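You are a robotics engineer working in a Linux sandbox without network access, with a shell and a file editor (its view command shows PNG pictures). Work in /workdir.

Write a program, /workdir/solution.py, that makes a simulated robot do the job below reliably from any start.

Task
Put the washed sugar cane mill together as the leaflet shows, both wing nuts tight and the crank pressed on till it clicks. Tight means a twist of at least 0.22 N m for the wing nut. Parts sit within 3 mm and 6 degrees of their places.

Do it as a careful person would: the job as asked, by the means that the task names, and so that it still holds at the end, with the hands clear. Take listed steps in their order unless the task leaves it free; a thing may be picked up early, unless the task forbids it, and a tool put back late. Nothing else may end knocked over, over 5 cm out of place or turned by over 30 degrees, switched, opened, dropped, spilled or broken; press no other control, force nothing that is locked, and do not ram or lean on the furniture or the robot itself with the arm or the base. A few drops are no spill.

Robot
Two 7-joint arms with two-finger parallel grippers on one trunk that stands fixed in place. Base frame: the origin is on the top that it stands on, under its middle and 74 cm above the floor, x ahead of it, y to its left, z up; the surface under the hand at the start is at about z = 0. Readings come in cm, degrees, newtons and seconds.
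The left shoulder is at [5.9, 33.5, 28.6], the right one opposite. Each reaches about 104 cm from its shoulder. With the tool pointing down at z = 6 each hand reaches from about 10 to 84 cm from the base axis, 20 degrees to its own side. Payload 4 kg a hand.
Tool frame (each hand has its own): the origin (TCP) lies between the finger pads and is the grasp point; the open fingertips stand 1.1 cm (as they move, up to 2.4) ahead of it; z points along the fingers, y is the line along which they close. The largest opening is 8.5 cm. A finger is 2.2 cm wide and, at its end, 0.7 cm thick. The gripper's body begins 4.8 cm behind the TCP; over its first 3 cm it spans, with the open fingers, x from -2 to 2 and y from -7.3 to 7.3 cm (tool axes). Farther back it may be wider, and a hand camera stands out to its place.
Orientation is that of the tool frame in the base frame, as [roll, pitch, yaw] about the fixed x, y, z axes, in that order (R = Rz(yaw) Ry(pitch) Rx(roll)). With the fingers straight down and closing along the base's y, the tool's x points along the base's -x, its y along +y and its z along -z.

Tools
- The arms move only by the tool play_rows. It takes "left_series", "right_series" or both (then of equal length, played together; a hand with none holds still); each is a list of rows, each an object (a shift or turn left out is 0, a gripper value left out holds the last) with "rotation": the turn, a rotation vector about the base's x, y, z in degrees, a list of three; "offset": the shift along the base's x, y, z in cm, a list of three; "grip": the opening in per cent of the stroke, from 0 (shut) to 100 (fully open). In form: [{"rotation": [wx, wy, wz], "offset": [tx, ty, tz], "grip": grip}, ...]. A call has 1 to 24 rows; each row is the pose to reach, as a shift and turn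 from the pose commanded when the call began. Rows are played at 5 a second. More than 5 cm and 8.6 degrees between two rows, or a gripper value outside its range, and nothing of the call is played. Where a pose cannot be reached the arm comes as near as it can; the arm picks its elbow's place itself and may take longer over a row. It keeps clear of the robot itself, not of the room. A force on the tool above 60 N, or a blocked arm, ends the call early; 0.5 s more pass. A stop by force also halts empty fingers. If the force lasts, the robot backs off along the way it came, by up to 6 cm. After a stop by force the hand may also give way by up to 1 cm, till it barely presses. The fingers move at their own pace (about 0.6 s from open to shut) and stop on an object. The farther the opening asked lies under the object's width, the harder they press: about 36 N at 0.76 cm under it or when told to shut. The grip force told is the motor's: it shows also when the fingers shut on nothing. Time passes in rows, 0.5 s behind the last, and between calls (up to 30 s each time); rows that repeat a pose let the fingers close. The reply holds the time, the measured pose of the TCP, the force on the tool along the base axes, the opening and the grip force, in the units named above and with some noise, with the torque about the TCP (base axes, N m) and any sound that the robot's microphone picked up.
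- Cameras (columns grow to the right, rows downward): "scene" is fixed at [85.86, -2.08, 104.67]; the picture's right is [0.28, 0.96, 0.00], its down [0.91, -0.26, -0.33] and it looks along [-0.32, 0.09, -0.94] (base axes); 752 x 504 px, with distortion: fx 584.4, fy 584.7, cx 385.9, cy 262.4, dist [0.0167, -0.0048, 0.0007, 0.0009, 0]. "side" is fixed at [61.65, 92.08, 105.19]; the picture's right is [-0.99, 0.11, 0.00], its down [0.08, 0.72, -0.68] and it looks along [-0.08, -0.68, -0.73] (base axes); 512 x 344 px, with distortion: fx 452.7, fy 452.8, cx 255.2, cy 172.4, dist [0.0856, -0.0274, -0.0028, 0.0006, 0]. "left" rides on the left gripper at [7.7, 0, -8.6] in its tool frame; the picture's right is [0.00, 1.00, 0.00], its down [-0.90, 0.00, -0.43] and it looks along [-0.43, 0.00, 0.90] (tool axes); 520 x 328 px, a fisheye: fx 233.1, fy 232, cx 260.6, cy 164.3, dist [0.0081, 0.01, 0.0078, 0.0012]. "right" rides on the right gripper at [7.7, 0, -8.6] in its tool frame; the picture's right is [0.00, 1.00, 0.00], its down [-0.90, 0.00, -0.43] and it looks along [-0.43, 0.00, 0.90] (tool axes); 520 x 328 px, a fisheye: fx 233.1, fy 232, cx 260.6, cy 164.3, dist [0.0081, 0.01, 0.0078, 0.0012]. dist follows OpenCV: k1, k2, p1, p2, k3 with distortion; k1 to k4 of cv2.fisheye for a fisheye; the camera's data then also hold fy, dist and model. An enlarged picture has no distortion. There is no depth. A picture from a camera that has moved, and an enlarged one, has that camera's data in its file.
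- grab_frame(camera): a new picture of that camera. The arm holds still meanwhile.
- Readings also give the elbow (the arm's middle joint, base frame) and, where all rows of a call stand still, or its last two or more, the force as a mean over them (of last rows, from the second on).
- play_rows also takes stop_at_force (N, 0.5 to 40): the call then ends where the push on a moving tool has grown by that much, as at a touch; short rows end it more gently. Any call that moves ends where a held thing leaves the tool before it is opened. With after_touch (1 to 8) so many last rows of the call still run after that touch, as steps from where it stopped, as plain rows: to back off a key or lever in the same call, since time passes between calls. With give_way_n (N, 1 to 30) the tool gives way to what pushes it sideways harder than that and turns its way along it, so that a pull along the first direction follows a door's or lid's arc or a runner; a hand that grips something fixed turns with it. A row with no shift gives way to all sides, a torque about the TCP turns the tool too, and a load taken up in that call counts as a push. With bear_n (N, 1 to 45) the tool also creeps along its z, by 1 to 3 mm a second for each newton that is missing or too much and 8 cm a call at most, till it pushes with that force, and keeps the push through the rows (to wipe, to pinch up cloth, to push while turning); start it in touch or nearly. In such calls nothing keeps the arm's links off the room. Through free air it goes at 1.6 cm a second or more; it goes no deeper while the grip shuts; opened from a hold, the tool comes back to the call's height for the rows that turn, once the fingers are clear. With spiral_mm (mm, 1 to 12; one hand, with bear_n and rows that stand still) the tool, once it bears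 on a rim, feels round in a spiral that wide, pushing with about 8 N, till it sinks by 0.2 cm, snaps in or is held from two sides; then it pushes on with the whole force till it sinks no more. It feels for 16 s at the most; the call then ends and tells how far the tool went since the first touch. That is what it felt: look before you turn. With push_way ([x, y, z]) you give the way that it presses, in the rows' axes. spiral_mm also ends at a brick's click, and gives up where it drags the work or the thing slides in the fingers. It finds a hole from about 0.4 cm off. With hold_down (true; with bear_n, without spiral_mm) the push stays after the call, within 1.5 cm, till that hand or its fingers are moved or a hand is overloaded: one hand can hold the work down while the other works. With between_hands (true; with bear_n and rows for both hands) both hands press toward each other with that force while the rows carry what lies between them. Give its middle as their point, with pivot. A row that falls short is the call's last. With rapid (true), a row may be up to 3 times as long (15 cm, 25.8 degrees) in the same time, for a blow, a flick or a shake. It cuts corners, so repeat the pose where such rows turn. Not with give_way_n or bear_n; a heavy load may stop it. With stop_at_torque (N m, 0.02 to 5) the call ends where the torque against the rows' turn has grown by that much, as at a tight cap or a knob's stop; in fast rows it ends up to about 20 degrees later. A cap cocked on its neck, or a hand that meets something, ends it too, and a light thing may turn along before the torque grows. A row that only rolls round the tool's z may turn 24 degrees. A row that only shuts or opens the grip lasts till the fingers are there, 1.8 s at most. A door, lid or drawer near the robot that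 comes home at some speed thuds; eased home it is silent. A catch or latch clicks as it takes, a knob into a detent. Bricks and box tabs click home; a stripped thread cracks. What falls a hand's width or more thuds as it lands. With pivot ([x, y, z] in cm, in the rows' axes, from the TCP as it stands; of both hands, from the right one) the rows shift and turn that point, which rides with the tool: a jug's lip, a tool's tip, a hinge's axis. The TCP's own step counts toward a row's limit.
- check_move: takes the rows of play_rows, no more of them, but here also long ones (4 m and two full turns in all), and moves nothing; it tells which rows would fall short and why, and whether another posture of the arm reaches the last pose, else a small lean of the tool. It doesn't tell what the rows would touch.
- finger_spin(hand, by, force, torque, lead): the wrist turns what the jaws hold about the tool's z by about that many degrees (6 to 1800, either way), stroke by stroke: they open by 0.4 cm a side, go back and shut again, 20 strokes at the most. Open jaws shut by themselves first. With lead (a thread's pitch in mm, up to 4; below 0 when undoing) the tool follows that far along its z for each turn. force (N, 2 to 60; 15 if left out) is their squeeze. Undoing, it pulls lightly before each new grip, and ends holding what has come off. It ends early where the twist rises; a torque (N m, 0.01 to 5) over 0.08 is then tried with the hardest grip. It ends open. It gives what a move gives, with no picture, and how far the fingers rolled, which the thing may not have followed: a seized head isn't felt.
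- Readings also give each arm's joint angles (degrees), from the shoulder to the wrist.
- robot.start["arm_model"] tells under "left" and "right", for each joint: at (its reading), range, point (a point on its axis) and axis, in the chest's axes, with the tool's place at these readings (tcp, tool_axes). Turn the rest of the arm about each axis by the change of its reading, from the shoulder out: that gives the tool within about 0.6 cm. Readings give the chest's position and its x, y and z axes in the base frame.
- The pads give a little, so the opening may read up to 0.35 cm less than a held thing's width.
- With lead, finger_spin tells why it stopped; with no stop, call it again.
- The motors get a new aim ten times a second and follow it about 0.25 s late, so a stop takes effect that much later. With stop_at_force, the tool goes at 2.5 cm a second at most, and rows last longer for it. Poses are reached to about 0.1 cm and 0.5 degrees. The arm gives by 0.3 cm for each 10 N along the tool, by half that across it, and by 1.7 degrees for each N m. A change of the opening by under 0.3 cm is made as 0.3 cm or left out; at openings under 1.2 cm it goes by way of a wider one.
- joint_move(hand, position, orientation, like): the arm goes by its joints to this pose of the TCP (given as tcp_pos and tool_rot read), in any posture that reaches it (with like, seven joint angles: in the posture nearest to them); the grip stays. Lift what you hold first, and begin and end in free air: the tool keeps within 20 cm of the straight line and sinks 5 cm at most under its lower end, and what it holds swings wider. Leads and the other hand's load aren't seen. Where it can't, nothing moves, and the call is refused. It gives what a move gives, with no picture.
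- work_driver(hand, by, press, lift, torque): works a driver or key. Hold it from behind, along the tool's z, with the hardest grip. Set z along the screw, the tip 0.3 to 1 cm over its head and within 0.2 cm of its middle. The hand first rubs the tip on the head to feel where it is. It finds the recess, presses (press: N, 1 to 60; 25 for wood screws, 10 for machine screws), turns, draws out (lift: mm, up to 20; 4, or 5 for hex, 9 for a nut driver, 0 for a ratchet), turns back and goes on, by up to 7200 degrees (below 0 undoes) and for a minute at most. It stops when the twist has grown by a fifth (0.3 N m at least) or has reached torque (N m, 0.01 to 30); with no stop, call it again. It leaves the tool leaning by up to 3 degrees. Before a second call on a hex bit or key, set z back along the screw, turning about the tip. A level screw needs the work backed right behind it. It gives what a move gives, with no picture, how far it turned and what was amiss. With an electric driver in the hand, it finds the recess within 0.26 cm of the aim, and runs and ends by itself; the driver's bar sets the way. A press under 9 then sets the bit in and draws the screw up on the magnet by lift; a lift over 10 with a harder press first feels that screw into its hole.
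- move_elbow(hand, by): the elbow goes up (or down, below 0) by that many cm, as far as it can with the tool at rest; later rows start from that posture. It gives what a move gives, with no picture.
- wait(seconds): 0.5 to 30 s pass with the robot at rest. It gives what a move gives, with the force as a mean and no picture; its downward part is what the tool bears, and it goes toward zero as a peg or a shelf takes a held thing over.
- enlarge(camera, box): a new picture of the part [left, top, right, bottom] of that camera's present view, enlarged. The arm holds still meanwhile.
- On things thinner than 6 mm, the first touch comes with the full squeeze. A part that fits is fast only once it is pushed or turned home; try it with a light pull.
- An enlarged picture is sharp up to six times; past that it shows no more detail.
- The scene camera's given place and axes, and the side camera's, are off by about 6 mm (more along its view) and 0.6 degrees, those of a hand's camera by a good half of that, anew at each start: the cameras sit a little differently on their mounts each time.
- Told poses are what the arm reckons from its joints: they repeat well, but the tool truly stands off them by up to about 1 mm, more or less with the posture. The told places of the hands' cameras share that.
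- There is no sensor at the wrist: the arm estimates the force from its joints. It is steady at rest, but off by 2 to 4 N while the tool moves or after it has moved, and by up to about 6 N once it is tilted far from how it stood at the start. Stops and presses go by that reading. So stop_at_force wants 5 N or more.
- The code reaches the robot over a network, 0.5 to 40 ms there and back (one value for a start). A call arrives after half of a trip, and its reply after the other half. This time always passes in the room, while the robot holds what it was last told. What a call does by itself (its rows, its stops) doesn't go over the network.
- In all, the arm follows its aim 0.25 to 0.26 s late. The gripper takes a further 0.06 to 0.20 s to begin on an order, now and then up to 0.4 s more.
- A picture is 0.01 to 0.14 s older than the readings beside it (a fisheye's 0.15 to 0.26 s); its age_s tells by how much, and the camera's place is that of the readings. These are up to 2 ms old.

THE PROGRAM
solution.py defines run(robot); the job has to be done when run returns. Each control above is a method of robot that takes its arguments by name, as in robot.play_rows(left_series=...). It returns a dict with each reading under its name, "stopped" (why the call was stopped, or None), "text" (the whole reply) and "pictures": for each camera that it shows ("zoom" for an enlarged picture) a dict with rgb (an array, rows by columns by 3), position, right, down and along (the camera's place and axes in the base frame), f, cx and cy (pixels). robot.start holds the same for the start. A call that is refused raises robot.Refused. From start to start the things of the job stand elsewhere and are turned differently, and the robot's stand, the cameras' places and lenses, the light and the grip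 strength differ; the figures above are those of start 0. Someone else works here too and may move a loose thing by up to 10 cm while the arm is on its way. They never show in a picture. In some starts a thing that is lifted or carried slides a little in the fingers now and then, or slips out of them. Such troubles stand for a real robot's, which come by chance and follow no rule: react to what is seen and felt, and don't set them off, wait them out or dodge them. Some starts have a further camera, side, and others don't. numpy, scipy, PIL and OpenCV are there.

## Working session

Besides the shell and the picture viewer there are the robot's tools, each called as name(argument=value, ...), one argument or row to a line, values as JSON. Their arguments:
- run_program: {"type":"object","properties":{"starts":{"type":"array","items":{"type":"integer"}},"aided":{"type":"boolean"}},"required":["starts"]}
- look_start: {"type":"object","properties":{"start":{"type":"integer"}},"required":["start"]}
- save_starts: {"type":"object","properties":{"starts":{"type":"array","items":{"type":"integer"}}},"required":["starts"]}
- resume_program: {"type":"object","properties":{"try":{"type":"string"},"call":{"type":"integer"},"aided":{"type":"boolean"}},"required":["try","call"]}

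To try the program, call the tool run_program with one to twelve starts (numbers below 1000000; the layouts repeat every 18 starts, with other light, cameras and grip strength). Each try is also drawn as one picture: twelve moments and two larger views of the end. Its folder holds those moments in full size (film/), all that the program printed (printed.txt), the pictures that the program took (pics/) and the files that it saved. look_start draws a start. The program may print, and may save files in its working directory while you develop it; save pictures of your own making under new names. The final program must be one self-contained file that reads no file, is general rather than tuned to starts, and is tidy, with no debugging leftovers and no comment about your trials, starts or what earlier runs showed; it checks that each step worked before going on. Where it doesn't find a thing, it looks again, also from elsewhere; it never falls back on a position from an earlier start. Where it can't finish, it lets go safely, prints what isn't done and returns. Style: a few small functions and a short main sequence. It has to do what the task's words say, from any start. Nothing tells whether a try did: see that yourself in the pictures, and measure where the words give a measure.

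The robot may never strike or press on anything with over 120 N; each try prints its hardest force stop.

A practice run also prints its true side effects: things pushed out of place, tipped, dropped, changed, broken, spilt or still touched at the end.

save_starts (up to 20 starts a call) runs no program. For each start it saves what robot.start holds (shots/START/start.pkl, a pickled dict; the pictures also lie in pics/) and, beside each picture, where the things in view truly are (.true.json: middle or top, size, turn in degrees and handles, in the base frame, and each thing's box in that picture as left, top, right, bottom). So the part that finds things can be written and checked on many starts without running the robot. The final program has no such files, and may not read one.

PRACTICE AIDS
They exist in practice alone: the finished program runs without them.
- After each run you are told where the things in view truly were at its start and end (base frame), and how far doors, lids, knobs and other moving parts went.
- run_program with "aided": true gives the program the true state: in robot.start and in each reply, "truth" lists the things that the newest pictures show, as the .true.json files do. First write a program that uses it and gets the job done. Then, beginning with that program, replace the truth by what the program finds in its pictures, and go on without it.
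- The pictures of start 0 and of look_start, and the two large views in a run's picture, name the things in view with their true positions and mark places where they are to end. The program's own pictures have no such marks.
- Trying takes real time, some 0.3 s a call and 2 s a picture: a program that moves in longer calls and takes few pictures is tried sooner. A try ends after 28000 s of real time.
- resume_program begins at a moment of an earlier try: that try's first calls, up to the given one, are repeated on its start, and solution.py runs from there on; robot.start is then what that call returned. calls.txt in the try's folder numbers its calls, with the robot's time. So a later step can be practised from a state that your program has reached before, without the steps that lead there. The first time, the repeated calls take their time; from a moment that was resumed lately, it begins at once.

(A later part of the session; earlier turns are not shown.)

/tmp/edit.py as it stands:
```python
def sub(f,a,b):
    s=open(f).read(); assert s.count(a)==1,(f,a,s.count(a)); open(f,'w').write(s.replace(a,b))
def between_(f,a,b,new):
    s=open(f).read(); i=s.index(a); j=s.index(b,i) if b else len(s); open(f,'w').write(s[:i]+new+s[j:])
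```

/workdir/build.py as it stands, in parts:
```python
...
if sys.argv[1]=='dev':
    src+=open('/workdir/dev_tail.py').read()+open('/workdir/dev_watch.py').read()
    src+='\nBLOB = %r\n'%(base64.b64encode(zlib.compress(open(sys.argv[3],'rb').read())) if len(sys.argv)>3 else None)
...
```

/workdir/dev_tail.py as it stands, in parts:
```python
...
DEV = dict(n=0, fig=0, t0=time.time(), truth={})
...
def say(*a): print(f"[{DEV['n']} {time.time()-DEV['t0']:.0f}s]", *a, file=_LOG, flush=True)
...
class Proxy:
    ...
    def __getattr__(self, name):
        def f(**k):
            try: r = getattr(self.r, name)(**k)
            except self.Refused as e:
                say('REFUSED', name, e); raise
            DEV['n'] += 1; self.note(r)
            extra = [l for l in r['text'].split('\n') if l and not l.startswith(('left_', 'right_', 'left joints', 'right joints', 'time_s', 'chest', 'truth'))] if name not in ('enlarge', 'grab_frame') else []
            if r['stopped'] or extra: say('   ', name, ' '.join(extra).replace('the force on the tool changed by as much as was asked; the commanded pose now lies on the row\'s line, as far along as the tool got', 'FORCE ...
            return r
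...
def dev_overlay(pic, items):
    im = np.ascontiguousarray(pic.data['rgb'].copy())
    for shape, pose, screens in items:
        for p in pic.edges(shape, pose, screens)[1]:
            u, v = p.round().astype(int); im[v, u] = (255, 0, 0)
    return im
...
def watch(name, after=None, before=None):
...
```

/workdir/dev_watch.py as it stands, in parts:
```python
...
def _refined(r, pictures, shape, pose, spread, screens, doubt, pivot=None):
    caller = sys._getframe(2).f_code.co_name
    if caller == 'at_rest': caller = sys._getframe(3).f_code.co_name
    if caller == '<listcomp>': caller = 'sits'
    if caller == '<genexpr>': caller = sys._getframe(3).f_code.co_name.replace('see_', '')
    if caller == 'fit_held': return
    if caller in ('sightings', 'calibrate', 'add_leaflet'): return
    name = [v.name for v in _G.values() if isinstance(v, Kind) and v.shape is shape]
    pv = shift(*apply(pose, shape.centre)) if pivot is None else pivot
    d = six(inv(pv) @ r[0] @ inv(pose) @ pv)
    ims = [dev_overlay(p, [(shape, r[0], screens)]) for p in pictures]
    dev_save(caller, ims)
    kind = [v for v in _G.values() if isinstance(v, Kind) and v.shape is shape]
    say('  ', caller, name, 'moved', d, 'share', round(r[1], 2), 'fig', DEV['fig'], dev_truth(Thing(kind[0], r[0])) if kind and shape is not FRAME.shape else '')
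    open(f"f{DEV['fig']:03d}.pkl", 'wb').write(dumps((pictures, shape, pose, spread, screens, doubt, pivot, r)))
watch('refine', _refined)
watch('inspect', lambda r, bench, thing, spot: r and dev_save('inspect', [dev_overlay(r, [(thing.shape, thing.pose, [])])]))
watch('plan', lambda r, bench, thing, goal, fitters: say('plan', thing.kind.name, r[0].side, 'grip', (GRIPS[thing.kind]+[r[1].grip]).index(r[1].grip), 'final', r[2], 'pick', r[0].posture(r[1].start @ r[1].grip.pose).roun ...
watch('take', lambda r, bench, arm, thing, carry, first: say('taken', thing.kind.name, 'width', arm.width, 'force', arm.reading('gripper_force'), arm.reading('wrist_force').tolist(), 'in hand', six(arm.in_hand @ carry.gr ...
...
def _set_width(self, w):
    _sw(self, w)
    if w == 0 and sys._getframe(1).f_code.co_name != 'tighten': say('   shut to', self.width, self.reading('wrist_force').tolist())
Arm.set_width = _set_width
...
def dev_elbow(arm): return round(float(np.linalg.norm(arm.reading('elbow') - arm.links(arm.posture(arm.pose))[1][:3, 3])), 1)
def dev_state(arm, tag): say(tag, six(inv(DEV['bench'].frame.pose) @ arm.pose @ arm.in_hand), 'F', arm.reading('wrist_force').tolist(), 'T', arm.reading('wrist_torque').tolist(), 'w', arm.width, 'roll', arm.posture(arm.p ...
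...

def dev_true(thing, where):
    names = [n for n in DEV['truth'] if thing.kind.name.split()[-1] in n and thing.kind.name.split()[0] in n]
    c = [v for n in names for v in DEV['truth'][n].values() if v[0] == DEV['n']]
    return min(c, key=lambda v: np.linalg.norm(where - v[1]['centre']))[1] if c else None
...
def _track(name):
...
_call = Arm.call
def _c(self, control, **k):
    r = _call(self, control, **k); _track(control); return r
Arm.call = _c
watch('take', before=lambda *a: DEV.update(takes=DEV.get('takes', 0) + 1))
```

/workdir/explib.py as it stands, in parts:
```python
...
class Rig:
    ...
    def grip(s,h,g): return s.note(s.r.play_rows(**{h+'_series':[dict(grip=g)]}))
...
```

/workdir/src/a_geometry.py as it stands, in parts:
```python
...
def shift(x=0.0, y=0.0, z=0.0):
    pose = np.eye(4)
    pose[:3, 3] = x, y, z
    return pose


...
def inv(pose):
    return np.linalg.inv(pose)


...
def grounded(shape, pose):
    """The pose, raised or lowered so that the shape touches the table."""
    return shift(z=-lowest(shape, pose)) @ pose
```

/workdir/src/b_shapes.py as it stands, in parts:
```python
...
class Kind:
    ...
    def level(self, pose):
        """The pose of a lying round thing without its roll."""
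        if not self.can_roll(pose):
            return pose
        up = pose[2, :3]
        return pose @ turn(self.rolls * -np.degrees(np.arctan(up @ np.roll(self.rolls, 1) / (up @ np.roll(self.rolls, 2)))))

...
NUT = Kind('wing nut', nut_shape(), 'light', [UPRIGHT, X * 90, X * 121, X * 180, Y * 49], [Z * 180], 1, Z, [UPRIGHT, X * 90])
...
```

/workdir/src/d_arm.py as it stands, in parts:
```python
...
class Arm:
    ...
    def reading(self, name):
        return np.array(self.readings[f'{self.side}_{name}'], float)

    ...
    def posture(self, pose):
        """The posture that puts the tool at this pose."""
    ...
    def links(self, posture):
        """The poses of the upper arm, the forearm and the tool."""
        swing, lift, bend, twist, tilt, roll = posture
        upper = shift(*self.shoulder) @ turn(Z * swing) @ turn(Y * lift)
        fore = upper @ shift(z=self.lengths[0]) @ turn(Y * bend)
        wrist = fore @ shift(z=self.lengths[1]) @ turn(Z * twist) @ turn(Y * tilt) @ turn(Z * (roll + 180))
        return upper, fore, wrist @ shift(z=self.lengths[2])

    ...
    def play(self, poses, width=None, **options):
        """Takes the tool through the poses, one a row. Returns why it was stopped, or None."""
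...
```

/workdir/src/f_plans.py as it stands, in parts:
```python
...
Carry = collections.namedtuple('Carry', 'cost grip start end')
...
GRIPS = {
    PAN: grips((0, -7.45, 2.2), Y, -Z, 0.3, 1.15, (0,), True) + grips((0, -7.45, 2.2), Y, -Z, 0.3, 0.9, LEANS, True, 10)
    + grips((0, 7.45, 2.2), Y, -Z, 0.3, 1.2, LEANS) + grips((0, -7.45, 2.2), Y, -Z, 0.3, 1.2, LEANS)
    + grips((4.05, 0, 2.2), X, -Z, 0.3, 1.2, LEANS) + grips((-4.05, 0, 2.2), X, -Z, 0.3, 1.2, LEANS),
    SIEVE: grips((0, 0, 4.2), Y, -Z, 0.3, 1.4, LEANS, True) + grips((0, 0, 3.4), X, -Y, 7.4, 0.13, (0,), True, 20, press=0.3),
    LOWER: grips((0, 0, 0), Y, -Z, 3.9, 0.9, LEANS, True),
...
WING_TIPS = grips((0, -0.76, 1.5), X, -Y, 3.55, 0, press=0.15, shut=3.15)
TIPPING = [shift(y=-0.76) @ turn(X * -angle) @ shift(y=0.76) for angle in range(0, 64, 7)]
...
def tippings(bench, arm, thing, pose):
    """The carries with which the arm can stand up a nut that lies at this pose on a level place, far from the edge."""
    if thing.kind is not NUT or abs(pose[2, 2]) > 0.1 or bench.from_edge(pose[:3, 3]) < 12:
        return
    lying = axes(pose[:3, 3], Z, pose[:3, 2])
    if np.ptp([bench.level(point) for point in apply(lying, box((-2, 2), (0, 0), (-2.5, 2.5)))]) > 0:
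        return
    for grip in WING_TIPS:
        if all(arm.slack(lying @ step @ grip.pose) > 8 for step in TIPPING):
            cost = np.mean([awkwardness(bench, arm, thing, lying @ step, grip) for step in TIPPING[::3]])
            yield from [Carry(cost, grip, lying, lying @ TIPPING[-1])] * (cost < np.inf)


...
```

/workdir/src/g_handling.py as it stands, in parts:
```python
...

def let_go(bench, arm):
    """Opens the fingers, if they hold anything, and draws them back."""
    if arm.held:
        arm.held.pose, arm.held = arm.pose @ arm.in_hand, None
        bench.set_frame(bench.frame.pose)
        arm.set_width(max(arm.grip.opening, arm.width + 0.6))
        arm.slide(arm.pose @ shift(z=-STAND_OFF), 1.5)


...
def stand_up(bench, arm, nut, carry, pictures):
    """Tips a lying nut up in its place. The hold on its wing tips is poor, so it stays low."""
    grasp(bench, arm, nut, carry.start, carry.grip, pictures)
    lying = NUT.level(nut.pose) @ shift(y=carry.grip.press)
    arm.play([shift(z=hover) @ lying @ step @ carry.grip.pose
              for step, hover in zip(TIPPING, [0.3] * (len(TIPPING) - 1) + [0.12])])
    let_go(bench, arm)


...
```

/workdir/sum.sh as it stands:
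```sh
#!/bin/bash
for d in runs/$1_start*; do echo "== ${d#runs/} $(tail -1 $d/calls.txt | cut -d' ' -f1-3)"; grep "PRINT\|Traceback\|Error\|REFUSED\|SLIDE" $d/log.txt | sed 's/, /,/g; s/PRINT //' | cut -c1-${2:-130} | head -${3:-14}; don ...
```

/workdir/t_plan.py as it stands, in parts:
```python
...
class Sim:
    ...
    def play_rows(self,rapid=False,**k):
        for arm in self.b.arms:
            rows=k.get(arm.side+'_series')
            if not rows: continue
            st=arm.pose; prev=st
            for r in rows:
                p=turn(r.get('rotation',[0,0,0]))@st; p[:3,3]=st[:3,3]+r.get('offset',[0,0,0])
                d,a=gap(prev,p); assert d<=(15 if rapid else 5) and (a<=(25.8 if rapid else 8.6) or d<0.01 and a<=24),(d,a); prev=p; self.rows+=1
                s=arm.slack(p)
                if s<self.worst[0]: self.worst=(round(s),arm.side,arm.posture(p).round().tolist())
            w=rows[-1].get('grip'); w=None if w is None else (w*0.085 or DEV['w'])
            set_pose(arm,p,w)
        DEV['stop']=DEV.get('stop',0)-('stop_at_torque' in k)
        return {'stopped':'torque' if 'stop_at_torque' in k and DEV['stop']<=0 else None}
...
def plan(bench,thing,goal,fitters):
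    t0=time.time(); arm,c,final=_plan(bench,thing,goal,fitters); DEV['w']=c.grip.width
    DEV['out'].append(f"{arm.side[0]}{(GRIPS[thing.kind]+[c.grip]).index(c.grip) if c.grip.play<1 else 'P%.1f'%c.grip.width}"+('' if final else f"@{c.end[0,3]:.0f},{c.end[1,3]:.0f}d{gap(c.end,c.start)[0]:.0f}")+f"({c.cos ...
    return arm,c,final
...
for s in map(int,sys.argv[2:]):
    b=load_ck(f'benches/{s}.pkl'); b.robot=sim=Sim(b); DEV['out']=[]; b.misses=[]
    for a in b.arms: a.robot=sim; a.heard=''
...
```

```bash
cd /workdir && cat > /tmp/e1.py <<'EOF'
import sys; sys.path.insert(0,'/tmp')
from edit import *
between_('src/g_handling.py',"    lying = NUT.level(nut.pose)","    let_go(bench, arm)\n\n\ndef put_aside",'''    lying = shift(z=bench.level(nut.middle)) @ grounded(nut.shape, NUT.level(nut.pose))
    hovers = [0.3] * (len(TIPPING) - 1) + [0.12]
    arm.play([shift(z=hover) @ lying @ step @ inv(lying) @ arm.pose for step, hover in zip(TIPPING, hovers)])
''')
sub('src/f_plans.py',"            yield from [Carry(cost, grip, lying, lying @ TIPPING[-1])] * (cost < np.inf)\n","            if cost < np.inf:\n                yield Carry(cost, grip, lying, lying @ TIPPING[-1])\n")
sub('t_plan.py',"(GRIPS[thing.kind]+[c.grip]).index(c.grip) if c.grip.play<1","('T%s'%arm.posture(c.end@c.grip.pose).round().astype(int).tolist()).replace(' ','') if c.grip in WING_TIPS else (GRIPS[thing.kind]+[c.grip]).index(c.grip) if c.grip.play<1")
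sub('t_plan.py',"w=None if w is None else (w*0.085 or DEV['w'])","w=None if w is None else (DEV['w'] if abs(w*0.085-3.15)<0.001 else w*0.085 or DEV['w'])")
sub('dev_watch.py',"def dev_true(","watch('stand_up', lambda r, bench, arm, nut, *a: dev_state(arm, 'stood up'))\ndef dev_true(")
sub('dev_tail.py',"'grip', (GRIPS[thing.kind]+[r[1].grip]).index(r[1].grip)","'grip', 99 if r[1].grip in WING_TIPS else (GRIPS[thing.kind]+[r[1].grip]).index(r[1].grip)")
sub('dev_tail.py',"    if w == 0 and sys","    if w in (0, 3.15) and sys")
sub('dev_tail.py',"dev_overlay(r, [(thing.shape, thing.pose, [])])]))","dev_overlay(p, [(thing.shape, thing.pose, [])]) for p in r]))")
sub('dev_tail.py',"if caller == 'at_rest':","if caller in ('at_rest', 'leaning'):")
sub('dev_tail.py',"""if l and not l.startswith(('left_',""","""if l and not l.startswith(('hardest press', 'stops so far', 'left hand out of reach, approached as far as the arm can: row 1' if name == 'move_elbow' else '#', 'right hand out of reach, approached as far as the arm can: row 1' if name == 'move_elbow' else '#', 'left_',""")
sub('dev_watch.py',"    r = _call(self, control, **k); _track(control); return r","""    r = _call(self, control, **k); _track(control)
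    if dev_elbow(self) > 10 and control != 'wait': say('   ELBOW', control, dev_elbow(self), self.posture(self.pose).round().tolist(), (self.reading('elbow') - self.links(self.posture(self.pose))[1][:3, 3]).round().tolist())
    return r""")
sub('sum.sh','PRINT\\|Traceback','PRINT\\|leant\\|Traceback')
EOF
python3 /tmp/e1.py; mkdir -p old/benches && cp benches/* old/benches/; python3 - <<'EOF'
import glob,shutil
for f in sorted(glob.glob('runs/03[0127]_start*/ck_*_survey.pkl')):
    s=int(f.split('start')[1].split('/')[0]); shutil.copy(f,f'benches/{s%18}.pkl')
EOF
sed -i 's/; b.misses=\[\]$/; b.misses=[]; b.frame_moved=False/' t_plan.py
(time python3 t_plan.py NUT 0 1 2 3 4 5 6 7 8 > /tmp/p1.txt 2>&1 &  python3 t_plan.py NUT 9 10 11 12 13 14 15 16 17 > /tmp/p2.txt 2>&1; wait); cat /tmp/p1.txt /tmp/p2.txt | sed 's/, /,/g' | cut -c1-330
```

```text
0 yaw 117 | nut r2@54,-40d76(81 7s) rT[-37,73,69,45,89,-150](41) r1(39) | nut r2@54,-40d76(99 3s) rT[-37,73,69,45,89,-150](41) r0(39) rows 571 slack (8,'left',[-4.0,12.0,132.0,-1.0,41.0,-4.0])
1 yaw 69 | nut l1(42) | nut rP1.7@52,-38d12(321) r0(42) rows 347 slack (15,'right',[-11.0,1.0,125.0,4.0,32.0,-7.0])
2 yaw 128 | nut r2@54,-40d75(69 4s) rT[-37,73,69,45,89,-150](41) r0(37) | nut rP2.7@53,-40d82(352 8s) r2@54,-41d1(68) rT[-38,73,68,45,89,-150](41) r0(37) rows 606 slack (12,'right',[-37.0,73.0,69.0,45.0,89.0,-151.0])
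3 yaw 165 | nut r4@60,-22d60(106 4s) rT[-19,69,78,60,77,-148](38) r0(36) | nut lP1.5@16,-4d38(338) l0(53) rows 527 slack (9,'right',[72.0,69.0,31.0,3.0,91.0,15.0])
4 yaw 102 | nut l2@41,8d36(95) lT[-10,75,64,-35,97,154](47) l0(61) | nut l2@41,8d28(98) lT[-10,75,64,-35,97,154](47) l1(63) rows 513 slack (6,'left',[-37.0,38.0,109.0,-0.0,33.0,-157.0])
5 yaw 99 | nut l3@51,43d10(72) lT[41,72,70,-42,91,152](42) l0(40) | nut l2@50,53d7(67) lT[-5,72,73,47,86,-151](41) l1(39) rows 440 slack (11,'left',[41.0,72.0,70.0,-42.0,90.0,152.0])
6 yaw 127 | nut lP1.5@28,-5d30(296 4s) r0(55) | nut r6@59,-23d71(147 5s) rT[-20,69,78,59,77,-149](38) r0(36) rows 521 slack (6,'right',[71.0,71.0,28.0,12.0,80.0,-90.0])
7 yaw 73 | nut l6@49,-28d59(145 6s) r2@51,-28d2(80) rT[-19,75,60,36,99,-152](44) r0(39) | nut l6@49,-28d70(146 6s) r2@51,-28d2(80) rT[-19,75,60,36,99,-152](44) r0(40) rows 659 slack (4,'right',[-21.0,72.0,52.0,36.0,108.0,-147.0])
8 yaw 97 | nut l3@46,26d24(40 10s) l3@46,26d0(43 14s) l3@46,26d0(43 14s) l3@46,26d0(43 14s) l3@46,26d0(43 13s) l3@46,26d0(43 14s) l3@46,26d0(43 14s) l3@46,26d0(43 14s) !!! the wing nut does not come to sit in its place @[46. 25.  1.] | nut l3@46,26d30(35 10s) l3@46,26d0(43 14s) l3@46,26d0(43 13s) l3@46,26d0(43 12s) l3@46,26d0(43
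9 yaw 140 | nut r2@54,-39d72(95 4s) rT[-36,72,71,46,88,-151](41) r0(39) | nut r2@54,-39d75(74 4s) rT[-36,72,71,46,88,-151](41) r0(39) rows 557 slack (12,'right',[-36.0,72.0,71.0,46.0,87.0,-151.0])
10 yaw 126 | nut r2@41,8d20(124 6s) lT[-10,75,64,-35,97,154](58) l0(52) | nut r6@60,-23d69(117 4s) rT[-19,69,77,60,77,-148](38) r0(36) rows 555 slack (6,'left',[-8.0,71.0,57.0,-35.0,106.0,150.0])
11 yaw 125 | nut rP3.1@58,-23d72(339 9s) r2@59,-23d1(60) rT[-20,69,78,59,77,-149](38) r0(36) | nut rP2.2@60,-22d61(274 9s) r2@59,-23d2(62) rT[-20,69,78,59,77,-149](38) r0(36) rows 642 slack (8,'right',[25.0,28.0,117.0,-47.0,22.0,83.0])
12 yaw 154 | nut r3@59,-20d57(88 6s) r2@60,-22d2(65) rT[-19,69,78,60,77,-148](38) r0(36) | nut r6@60,-22d64(113 5s) rT[-18,69,78,60,77,-148](38) r0(36) rows 616 slack (4,'right',[47.0,47.0,26.0,-1.0,46.0,-50.0])
13 yaw 110 | nut r4@59,-21d59(107 5s) rT[-18,69,80,61,76,-149](38) r0(36) | nut rP2.2@59,-21d69(310 9s) rT[-18,69,80,61,76,-149](38) r0(36) rows 539 slack (8,'left',[14.0,17.0,132.0,-1.0,51.0,-1.0])
14 yaw 112 | nut lP2.2@50,52d8(359 8s) l3@50,52d0(26 9s) l3@50,52d0(26 9s) l3@50,52d0(26 9s) l3@50,52d0(26 9s) l3@50,52d0(26 8s) l3@50,52d0(26 9s) l3@50,52d0(26 8s) !!! the wing nut does not come to sit in its place @[50. 51.  1.] | nut l0(41) rows 490 slack (15,'left',[-23.0,37.0,122.0,73.0,42.0,-148.0])
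15 yaw 152 | nut r2@59,-23d64(86 5s) rT[-20,69,78,59,77,-149](38) r0(38) | nut rP3.6@38,5d40(581 6s) l1(56) rows 564 slack (6,'right',[77.0,79.0,42.0,-38.0,106.0,143.0])
16 yaw 109 | nut l2@52,-19d67(71 4s) rT[-10,73,65,43,92,-150](40) r0(38) | nut l7@53,43d2(127) lT[40,73,65,-43,92,149](40) l1(38) rows 511 slack (6,'left',[11.0,37.0,108.0,8.0,24.0,157.0])
17 yaw 126 | nut r2@53,-44d80(87 6s) rT[-40,74,64,43,92,-149](40) r0(37) | nut rP3.1@52,-43d75(302 9s) r2@53,-44d1(67) rT[-40,74,64,43,92,-149](40) r0(37) rows 624 slack (7,'left',[-3.0,11.0,133.0,-0.0,41.0,-3.0])Traceback (most recent call last):
  File "/tmp/e1.py", line 11, in <module>
    sub('dev_tail.py',"'grip', (GRIPS[thing.kind]+[r[1].grip]).index(r[1].grip)","'grip', 99 if r[1].grip in WING_TIPS else (GRIPS[thing.kind]+[r[1].grip]).index(r[1].grip)")
    ~~~^^^^^^^^^^^^^^^^^^^^^^^^^^^^^^^^^^^^^^^^^^^^^^^^^^^^^^^^^^^^^^^^^^^^^^^^^^^^^^^^^^^^^^^^^^^^^^^^^^^^^^^^^^^^^^^^^^^^^^^^^^^^^^^^^^^^^^^^^^^^^^^^^^^^^^^^^^^^^^^^^^^^^^^
  File "/tmp/edit.py", line 2, in sub
    s=open(f).read(); assert s.count(a)==1,(f,a,s.count(a)); open(f,'w').write(s.replace(a,b))
                             ^^^^^^^^^^^^^
AssertionError: ('dev_tail.py', "'grip', (GRIPS[thing.kind]+[r[1].grip]).index(r[1].grip)", 0)

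real	5m31.643s
user	5m29.707s
sys	0m0.323s
```

```bash
cd /workdir && ls && wc -l src/*.py && cat src/a_geometry.py src/b_shapes.py
```

```text
__pycache__
benches
build.py
dev_tail.py
dev_watch.py
devlib.py
explib.py
figs.py
fitframe.py
fitparts.py
frame_fit.pkl
lg.sh
m_all.py
m_drop.py
m_nuts.py
m_pinch.py
meas.py
mkbench.py
mont.py
offline.py
old
pics
pics.py
runs
shots
solution.py
src
start0
stats.py
sum.sh
t_cal.py
t_drops.py
t_held.py
t_merit.py
t_parts.py
t_plan.py
t_shares.py
t_survey.py
t_tilts.py
t_tips.py
th.sh
tr.py
  221 src/a_geometry.py
  207 src/b_shapes.py
  268 src/c_vision.py
  143 src/d_arm.py
  298 src/e_bench.py
  173 src/f_plans.py
  181 src/g_handling.py
  223 src/h_steps.py
   58 src/i_main.py
 1772 total
import collections
import contextlib
import functools
import itertools

import cv2
import numpy as np
from scipy.sparse.csgraph import dijkstra
from scipy.spatial import ConvexHull
from scipy.spatial.transform import Rotation

# ---------------------------------------------------------------- poses (4 x 4, cm, degrees)

X, Y, Z = np.eye(3)


def unit(v):
    v = np.asarray(v, float)
    return v / np.linalg.norm(v, axis=-1, keepdims=True)


def shift(x=0.0, y=0.0, z=0.0):
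    pose = np.eye(4)
    pose[:3, 3] = x, y, z
    return pose


def turn(rotvec):
    pose = np.eye(4)
    pose[:3, :3] = Rotation.from_rotvec(np.asarray(rotvec, float), degrees=True).as_matrix()
    return pose


def nudge(six):
    """The pose of a shift and a rotation vector."""
    return shift(*six[:3]) @ turn(six[3:])


def axes(origin, y, z):
    """The pose at origin with the given z axis and with its y axis nearest to y."""
    z = unit(z)
    x = unit(np.cross(y, z))
    pose = shift(*origin)
    pose[:3, :3] = np.c_[x, np.cross(z, x), z]
    return pose


def flat(pose):
    """The nearest upright pose at height 0."""
    return axes(pose[:3, 3] * [1, 1, 0], pose[:3, 1], Z)


def inv(pose):
    return np.linalg.inv(pose)


def apply(pose, points):
    return np.asarray(points, float) @ pose[:3, :3].T + pose[:3, 3]


def rotvec_of(pose):
    return Rotation.from_matrix(pose[:3, :3]).as_rotvec(degrees=True)


def gap(a, b):
    """Distance and angle between two poses."""
    step = inv(a) @ b
    return np.linalg.norm(step[:3, 3]), np.linalg.norm(rotvec_of(step))


def between(a, b, step, angle):
    """Poses on the straight way from a to b, at most step and angle apart; b is the last."""
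    length, rotation = gap(a, b)[0], rotvec_of(b @ inv(a))
    count = int(max(length / step, np.linalg.norm(rotation) / angle)) + 1
    poses = np.array([turn(rotation * k / count) @ a for k in range(1, count + 1)])
    poses[:, :3, 3] = np.linspace(a[:3, 3], b[:3, 3], count + 1)[1:]
    return list(poses)


def tilt_of(a, b):
    """The angle between two directions."""
    return np.degrees(np.arccos(np.clip(unit(a) @ unit(b), -1, 1)))


# ---------------------------------------------------------------- shapes made of convex solids

MARK = 2


def box(xs, ys, zs, bevel=0.0):
    corners = np.array(list(itertools.product(sorted(xs), sorted(ys), sorted(zs))), float)
    if not bevel:
        return corners
    outward = np.sign(corners - corners.mean(0))
    arcs = unit([v for v in itertools.product((0, 1), repeat=3) if 0 < sum(v) < 3])
    return ((corners - outward * bevel)[:, None] + bevel * outward[:, None] * arcs).reshape(-1, 3)


def prism(outline, axis, span):
    """The outline, given in the two other axes, drawn out along one axis."""
    return np.vstack([np.insert(np.array(outline, float), axis, end, axis=1) for end in span])


def lathe(profile, axis=2, centre=(0.0, 0.0), sides=24):
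    """A round body from (place along the axis, radius) pairs."""
    angle = np.arange(sides) * 2 * np.pi / sides
    ring = np.c_[np.cos(angle), np.sin(angle)] * 2 / (1 + np.cos(np.pi / sides))
    return np.vstack([np.insert(ring * radius + centre, axis, at, axis=1) for at, radius in profile])


def rounded(half_x, half_y, radius):
    """The outline of a rectangle with round corners."""
    return np.array([(np.sign(np.cos(middle)) * (half_x - radius) + radius * np.cos(middle + more),
                      np.sign(np.sin(middle)) * (half_y - radius) + radius * np.sin(middle + more))
                     for middle in np.radians([45, 135, 225, 315]) for more in np.radians([-45, -15, 15, 45])])


def circle(centre, radius, axis):
    ring = lathe([(centre[axis], radius)], axis, np.delete(centre, axis), 12)
    return np.vstack([ring, ring[:1]])


class Shape:
    """A union of convex solids, with points strewn along its edges.

    Of a smooth solid only the outline counts as an edge. Marks are lines drawn on the
    surface, as (points, normal); they count only when seen from the front.
    """

    def __init__(self, sharp=(), smooth=(), marks=(), spacing=0.2):
        self.solids = [np.asarray(s, float) for s in (*sharp, *smooth)]
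        self.planes, rows = [], []
        for index, corners in enumerate(self.solids):
            hull = ConvexHull(corners)
            self.planes.append(np.unique(hull.equations.round(6), axis=0))
            for face, side in np.argwhere(hull.neighbors > np.arange(len(hull.neighbors))[:, None]):
                n1, n2 = hull.equations[[face, hull.neighbors[face, side]], :3]
                if n1 @ n2 < 0.9999:
                    a, b = corners[np.delete(hull.simplices[face], side)]
                    rows += self._strew(a, b, n1, n2, index < len(sharp) and n1 @ n2 < 0.6, spacing)
        rows = np.array(rows)
        self.all_planes = np.vstack(self.planes)
        self.first_plane = np.cumsum([0] + [len(p) for p in self.planes[:-1]])
        point, n1, n2 = rows[:, :3], rows[:, 6:9], rows[:, 9:12]
        rows = rows[(self.distance(point + 0.02 * n1 - 0.004 * n2) > 0)
                    & (self.distance(point + 0.02 * n2 - 0.004 * n1) > 0)]
        drawn = [row for line, normal in marks for a, b in zip(line, line[1:])
                 for row in self._strew(np.array(a, float), np.array(b, float), normal, normal, MARK, spacing)]
        self.edges = np.vstack([rows, *drawn])
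        self.corners = np.vstack(self.solids)
        self.corners = self.corners[ConvexHull(self.corners).vertices]
        self.skin = np.vstack([self.edges[:, :3], self.corners])
        self.skin = self.skin[np.unique((self.skin / min(spacing, 0.3)).round(), axis=0, return_index=True)[1]]
        self.skin = np.vstack([self.skin, self.corners])
        self.low, self.high = self.corners.min(0), self.corners.max(0)
        self.centre = (self.low + self.high) / 2
        self.radius = np.linalg.norm(self.corners - self.centre, axis=1).max()

    @staticmethod
    def _strew(a, b, n1, n2, crease, spacing):
        length = np.linalg.norm(b - a)
        count = max(1, round(length / spacing))
        return [np.r_[a + (b - a) * (k + 0.5) / count, (b - a) / length, n1, n2, crease, length / count / spacing]
                for k in range(count)]

    def distance(self, points):
        """A lower bound of each point's distance from the shape; below 0 inside."""
        heights = points @ self.all_planes[:, :3].T + self.all_planes[:, 3]
        return np.maximum.reduceat(heights, self.first_plane, axis=1).min(1)

    def entry(self, eye, points, margin=0.0):
        """At what share of the way from eye to each point the shape, grown by margin, begins; inf if not."""
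        height = self.all_planes[:, :3] @ eye + self.all_planes[:, 3] - margin
        slope = (points - eye) @ self.all_planes[:, :3].T
        crossing = -height / np.where(np.abs(slope) < 1e-9, 1e-9, slope)
        enter = np.maximum.reduceat(np.where(slope <= -1e-9, crossing, 0), self.first_plane, axis=1)
        leave = np.minimum.reduceat(np.where(slope > -1e-9, crossing, np.inf), self.first_plane, axis=1)
        return np.where(enter < leave, enter, np.inf).min(1)

    def top(self, pose):
        """Some points on the faces that look up when the shape has this pose."""
        corners, back = apply(pose, self.corners), inv(pose)
        below = np.random.default_rng(0).uniform(corners.min(0), corners.max(0), (400, 3))
        eye = apply(back, 500 * Z)
        rays = apply(back, below) - eye
        share = self.entry(eye, eye + rays)
        points = eye + rays[share < 2] * share[share < 2, None]
        return points[self.distance(points + 0.05 * back[:3, 2]) > 0.04][:50]

    def seen_edges(self, eye, most=None):
        """The edge points in view from eye, their directions and their shares of the length."""
        sight, least = unit(eye - self.edges[:, :3]), 0.6 * (self.edges[:, 12] == MARK)
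        front1 = np.einsum('ij,ij->i', sight, self.edges[:, 6:9]) > least
        front2 = np.einsum('ij,ij->i', sight, self.edges[:, 9:12]) > least
        rows = self.edges[(front1 != front2) | (front1 & (self.edges[:, 12] > 0))]
        if most and len(rows) > most:
            rows = rows[np.linspace(0, len(rows) - 1, most).astype(int)]
        rows = rows[self.entry(eye, rows[:, :3], -0.01) > 1]
        return rows[:, :3], rows[:, 3:6], rows[:, 13]


def clearance(these, those, enough=3.0):
    """The least distance between two lists of (shape, pose), but no more than enough."""
    least = enough
    for (a, pose_a), (b, pose_b) in itertools.product(these, those):
        if np.linalg.norm(apply(pose_a, a.centre) - apply(pose_b, b.centre)) < a.radius + b.radius + least:
            step = inv(pose_b) @ pose_a
            for one, other, place in ((a, b, step), (b, a, inv(step))):
                points = apply(place, one.skin)
                points = points[((points > other.low - least) & (points < other.high + least)).all(1)]
                least = min(least, other.distance(points).min()) if len(points) else least
    return least


def lowest(shape, pose):
    return apply(pose, shape.corners)[:, 2].min()


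def grounded(shape, pose):
    """The pose, raised or lowered so that the shape touches the table."""
    return shift(z=-lowest(shape, pose)) @ pose
# ---------------------------------------------------------------- the shapes of the things

SIDES = (-1, 1)
AXIS_Y = 3.77
PAN_Y = -0.25
POST_X = 5.21
STUDS = [(side * POST_X, AXIS_Y - side * 1.91) for side in SIDES]
BOARD_TOP = 0.8
CARD = shift(y=-9.5, z=0.3) @ turn(X * 60)


def frame_shape():
    """The origin is under the middle of the base; x runs along the rollers and y to the back."""
    sharp, smooth = [], [box((-7.5, 7.5), (-9.25, 9.25), (0.3, 1.3), 0.22)]
    for side, stud in zip(SIDES, STUDS):
        post = (side * 4.32, side * 6.1)
        for half in SIDES:
            def y(*offsets):
                return [AXIS_Y + half * offset for offset in offsets]
            smooth.append(box(post, y(1.22, 2.8), (1.3, 13.0), 0.13))
            sharp += [box(side * POST_X + face * np.array([0.33, 0.89]), y(0.84, 1.36), (1.3, 13.0)) for face in SIDES]
            smooth.append(prism(list(zip(y(0.84, 0.73, 0.73, 0.84), (6.37, 5.95, 1.3, 1.3))), 0, post))
            smooth.append(prism(list(zip(y(0.73, 0.42, 0.42, 0.73), (5.95, 5.64, 1.3, 1.3))), 0, post))
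            smooth.append(prism(list(zip(y(0.42, 0.0, 0.0, 0.42), (5.64, 5.53, 1.3, 1.3))), 0, post))
        smooth.append(prism([(AXIS_Y + half * reach, z) for half in SIDES for reach, z in ((4.6, 1.25), (2.8, 5.3))],
                            0, post))
        smooth.append(lathe([(12.9, 0.3), (15.1, 0.3), (15.2, 0.2)], 2, stud, 16))
        smooth.append(box((-2.92, 2.92), (PAN_Y + side * 7.7, PAN_Y + side * 8.3), (1.2, 2.08), 0.08))
        smooth.append(box((side * 4.3, side * 4.9), (-7.2, -4.8), (1.2, 2.08), 0.08))
    return Shape(sharp, smooth, spacing=0.25)


def pan_shape():
    outer, inner = rounded(4.1, 7.5, 0.83), rounded(4.0, 7.4, 0.73)
    walls = [prism([outer[k - 1], outer[k], inner[k], inner[k - 1]], 2, (0.4, 2.2)) for k in range(len(outer))]
    ribs = [box((side * 3.35, side * 4.05), (-3.5 + half * 0.21, -3.5 + half * 0.49), (0.3, 2.2))
            for side in SIDES for half in SIDES]
    floor = np.vstack([prism(outer, 2, (0.41,)), prism(rounded(3.75, 7.15, 0.5), 2, (0.0,))])
    return Shape(walls + ribs, [floor], spacing=0.2)


def sieve_shape():
    """Its lowest row of holes tells which way is down."""
    holes = [(circle((x, side * 0.15, 0.55), 0.17, 1), side * Y) for x in np.linspace(-2.6, 2.6, 9) for side in SIDES]
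    return Shape([box((-3.7, 3.7), (-0.15, 0.15), (0.0, 4.2))], marks=holes, spacing=0.1)


def roller_shape(radius, *shaft):
    return Shape([], [lathe([(-4.08, radius), (4.08, radius)], 0), *(lathe(piece, 0) for piece in shaft)], spacing=0.2)


def drive_shape():
    """The long end of the shaft tells this roller from the other, so its edges count more."""
    shape = roller_shape(1.98, [(-6.3, 0.75), (7.38, 0.75)], [(7.3, 0.58), (8.9, 0.58), (9.08, 0.45)])
    shape.edges[shape.edges[:, 0] > 6.6, -1] *= 4
    return shape


def block_shape():
    across = np.linspace(-1, 1, 7)
    hollow = list(zip(across * 0.61, 1.6 - 0.27 * (1 - across ** 2)))
    slices = [prism([(y, end * z) for y, z in pair for end in SIDES], 0, (-0.9, 0.9)) for pair in zip(hollow, hollow[1:])]
    cheeks = [box((-0.9, 0.9), (side * 0.58, side * 0.8), (-1.6, 1.6), 0.07) for side in SIDES]
    ribs = [box((-0.29, 0.29), (side * 0.65, side * 1.19), (-1.6, 1.6), 0.07) for side in SIDES]
    return Shape([], slices + cheeks + ribs, spacing=0.08)


def plate_shape():
    lugs = [box((side * 4.4, side * 6.0), (-0.75, 0.75), (-1.5, 0.1)) for side in SIDES]
    holes = [(circle((x, y - AXIS_Y, 0.8), 0.4, 2), Z) for x, y in STUDS]
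    return Shape([box((-6.6, 6.6), (-2.8, 2.8), (0.0, 0.8)), *lugs], marks=holes, spacing=0.2)


def nut_shape():
    wing = [(0.55, 0.23), (1.11, 0.42), (1.79, 1.41), (1.8, 1.62), (1.74, 2.02), (1.61, 2.18), (1.43, 2.23),
            (0.94, 2.13), (0.5, 1.2)]
    wings = [prism([(side * x, z) for x, z in wing], 1, (-0.175, 0.175)) for side in SIDES]
    return Shape([lathe([(0.0, 0.76), (1.23, 0.76)]), *wings], spacing=0.06)


def crank_shape():
    """The origin is the mouth of the bore, x is its axis and the arm hangs along -z."""
    hub = lathe([(0.0, 1.2), (0.1, 1.3), (2.13, 1.3), (2.23, 1.2)], 0)
    handle = lathe([(2.13, 0.75), (2.33, 1.05), (2.68, 1.3), (8.1, 1.3), (8.45, 1.1), (8.65, 0.75)], 0, (0.0, -7.5))
    return Shape([], [hub, box((1.2, 2.02), (-0.88, 0.88), (-8.33, 0.0), 0.25), handle], spacing=0.15)


def board_shape(half_x, half_y, top, chocks, pegs=()):
    """A board with small chocks and pegs on it that reach up to top."""
    chocks = [box((x - 0.6, x + 0.6), (y - 0.38, y + 0.38), (0.7, top)) for x, y in chocks]
    pegs = [lathe([(0.7, 0.3), (top, 0.3)], 2, peg, 6) for peg in pegs]
    return Shape([box((-half_x, half_x), (-half_y, half_y), (0.0, BOARD_TOP))], chocks + pegs, spacing=0.5)


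def leaflet_shape():
    return Shape([apply(CARD, box((-21, 21), (0, 30), (-0.3, 0))), box((-20, 20), (-9.2, 9.65), (0.0, 0.2))], spacing=0.7)


# ---------------------------------------------------------------- the shapes of the robot

WRIST = Shape([lathe([(-9.8, 3.75), (-12.0, 3.8), (-14.0, 4.6), (-36.0, 4.8)], sides=12),
               box((-5.5, -2.0), (-2, 2), (-11.7, -7.7)),
               prism([(6.3, -9.4), (9.0, -8.2), (10.1, -10.5), (7.3, -11.9), (3.5, -13.0), (3.5, -11.5)], 1, (-1.4, 1.4)),
               box((3.5, 8.3), (-4.6, 4.6), (-16.2, -13.9))], spacing=0.6)
# The upper arm's shape widens, since the elbow wanders aside.
UPPER_ARM = Shape([np.vstack([lathe([(0.0, 5.2)], sides=8) * [1, 1.3, 1], lathe([(42.0, 7.0)], sides=8) * [1, 1.7, 1]])],
                  spacing=1.5)
FOREARM = Shape([lathe([(0.0, 5.5), (34.0, 5.5)], sides=8)], spacing=1.5)
COLUMN = Shape([lathe([(0.0, 5.0), (16.0, 5.0), (28.0, 6.5), (33.0, 5.0)], sides=10)], spacing=1.5)
MAST = Shape([box((-12, 5), (-4.5, 4.5), (0, 12)), lathe([(0.0, 3.5), (90.0, 3.5)], sides=8)], spacing=1.5)


def fingertip(width):
    """How far the fingertips stand ahead of the TCP at this opening."""
    return np.sqrt(5.75 ** 2 - (width / 2 - 0.57) ** 2) - 3.3


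@functools.lru_cache(None)
def fingers_shape(width):
    half, tip = width / 2, fingertip(width)
    knuckle = np.array([5.5 + 0.7 * width / 8.5, -6.4 - 2.4 * width / 8.5])

    def link(a, b, half_x):
        return prism([end + (y, z) for end in map(np.array, (a, b)) for y, z in rounded(0.6, 0.6, 0.55)[::2]], 0,
                     (-half_x, half_x))

    finger = [box((-1.1, 1.1), (half, half + 0.7), (tip - 3.75, tip)),
              prism([(half + 0.6, tip - 0.4), (half + 1.3, tip - 1.5), (half + 1.3, tip - 4.2), (half + 0.6, tip - 4.2)],
                    0, (-0.75, 0.75)),
              link((half + 0.65, tip - 4.3), (1.32, -7.75), 1.95),
              link((half + 0.65, tip - 4.3), (half + 2.45, tip - 4.9), 1.35),
              link((half + 2.45, tip - 4.9), knuckle, 1.35),
              link(knuckle, (3.0, -8.6), 1.35)]
    palm = prism([(-2.2, -5.0), (2.2, -5.0), (4.2, -8.3), (3.75, -10), (-3.75, -10), (-4.2, -8.3)], 0, (-2, 2))
    return Shape([*(solid * [1, side, 1] for solid in finger for side in SIDES), palm], spacing=0.4)


def gripper(pose, width):
    """The fingers and the wrist at this pose and opening, as a list of (shape, pose)."""
    return [(fingers_shape(round(float(np.clip(width, 0, 8.5)), 1)), pose), (WRIST, pose)]


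# ---------------------------------------------------------------- the kinds of things

UPRIGHT = 0 * Z
TILTS = [tilt * apply(turn(Z * 360 * k / count), X) for tilt in range(0, 181, 20)
         for count in [max(1, round(18 * np.sin(np.radians(tilt))))] for k in range(count)]


class Kind:
    """A kind of thing: its shape, its colours, the ways it rests and the turns that leave it the same.

    wobble is by how many degrees it may be off a rest; rolls is the axis that it rolls about when it lies;
    stands are the ways to set it down, if these aren't just its rests. Slants are all the ways it may lie
    when it leans on something low.
    """

    def __init__(self, name, shape, colours, rests=(UPRIGHT,), same=(), wobble=0.01, rolls=None, stands=None):
        self.name, self.shape, self.colours, self.wobble, self.rolls = name, shape, colours.split(), wobble, rolls
        self.same = [np.eye(4)] + [turn(rotvec) for rotvec in same]
        self.rests, self.stands, slants = ([grounded(shape, turn(rotvec) @ shift(*-shape.centre)) for rotvec in rotvecs]
                                           for rotvecs in (rests, stands or rests, TILTS))
        self.slants = [pose for pose in slants if self.middle(pose)[2] < self.middle(self.rests[0])[2] + 1.3]

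    def middle(self, pose):
        return apply(pose, self.shape.centre)

    def can_roll(self, pose):
        return self.rolls is not None and abs(pose[2, :3] @ self.rolls) < 0.3

    def level(self, pose):
        """The pose of a lying round thing without its roll."""
        if not self.can_roll(pose):
            return pose
        up = pose[2, :3]
        return pose @ turn(self.rolls * -np.degrees(np.arctan(up @ np.roll(self.rolls, 1) / (up @ np.roll(self.rolls, 2)))))

    def variants(self, pose):
        """The poses in which the thing is as good as at this one."""
        return [self.level(pose) @ same for same in self.same]

    def nearest(self, pose, like):
        """The variant of a pose that is turned most like another pose."""
        return min(self.variants(pose), key=lambda variant: gap(variant, like)[1])

    def gap(self, a, b):
        """Distance and angle between two poses of this kind."""
        return gap(self.nearest(a, self.level(b)), self.level(b))


ROLLS = [X * 12, X * -12, X * 25, X * -25]
FRAME = Kind('frame', frame_shape(), 'blue')
LEAFLET = Kind('leaflet', leaflet_shape(), 'light')
WIDE_BOARD = Kind('wide board', board_shape(13, 12, 1.8, itertools.product((2.9, 8.1), (-8.1, -6.9))), 'dark', same=[Z * 180])
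LONG_BOARD = Kind('long board', board_shape(11.5, 15, 1.6, itertools.product((-3.9, 2.1), (2.0, 5.4, 9.4, 12.9)),
                                            [(7.6, -3.8), (7.6, -10.8)]), 'dark', same=[Z * 180])
PAN = Kind('juice pan', pan_shape(), 'light', wobble=2)
SIEVE = Kind('sieve', sieve_shape(), 'light', [UPRIGHT, X * 90], [Z * 180], stands=[X * 90])
LOWER = Kind('lower roller', roller_shape(1.95, [(-6.3, 0.75), (6.3, 0.75)]), 'light', same=[Z * 180, *ROLLS], rolls=X)
DRIVE = Kind('drive roller', drive_shape(), 'light', same=ROLLS, rolls=X)
BLOCK = Kind('bearing block', block_shape(), 'warm', [UPRIGHT, Y * 90, X * 90, rotvec_of(turn(Y * 32) @ turn(X * 90))],
             np.eye(3) * 180, 0.3, stands=[UPRIGHT, Y * 90, X * 90])
PLATE = Kind('top plate', plate_shape(), 'blue', [UPRIGHT, X * 36, X * 180], [Z * 180], 2, stands=[UPRIGHT])
NUT = Kind('wing nut', nut_shape(), 'light', [UPRIGHT, X * 90, X * 121, X * 180, Y * 49], [Z * 180], 1, Z, [UPRIGHT, X * 90])
CRANK = Kind('crank', crank_shape(), 'blue warm', [X * 90, X * -90, Y * -80.3], wobble=1)
BOARDS = (LONG_BOARD, WIDE_BOARD)
PARTS = (PLATE, CRANK, BLOCK, BLOCK, PAN, DRIVE, LOWER, NUT, NUT, SIEVE)
```

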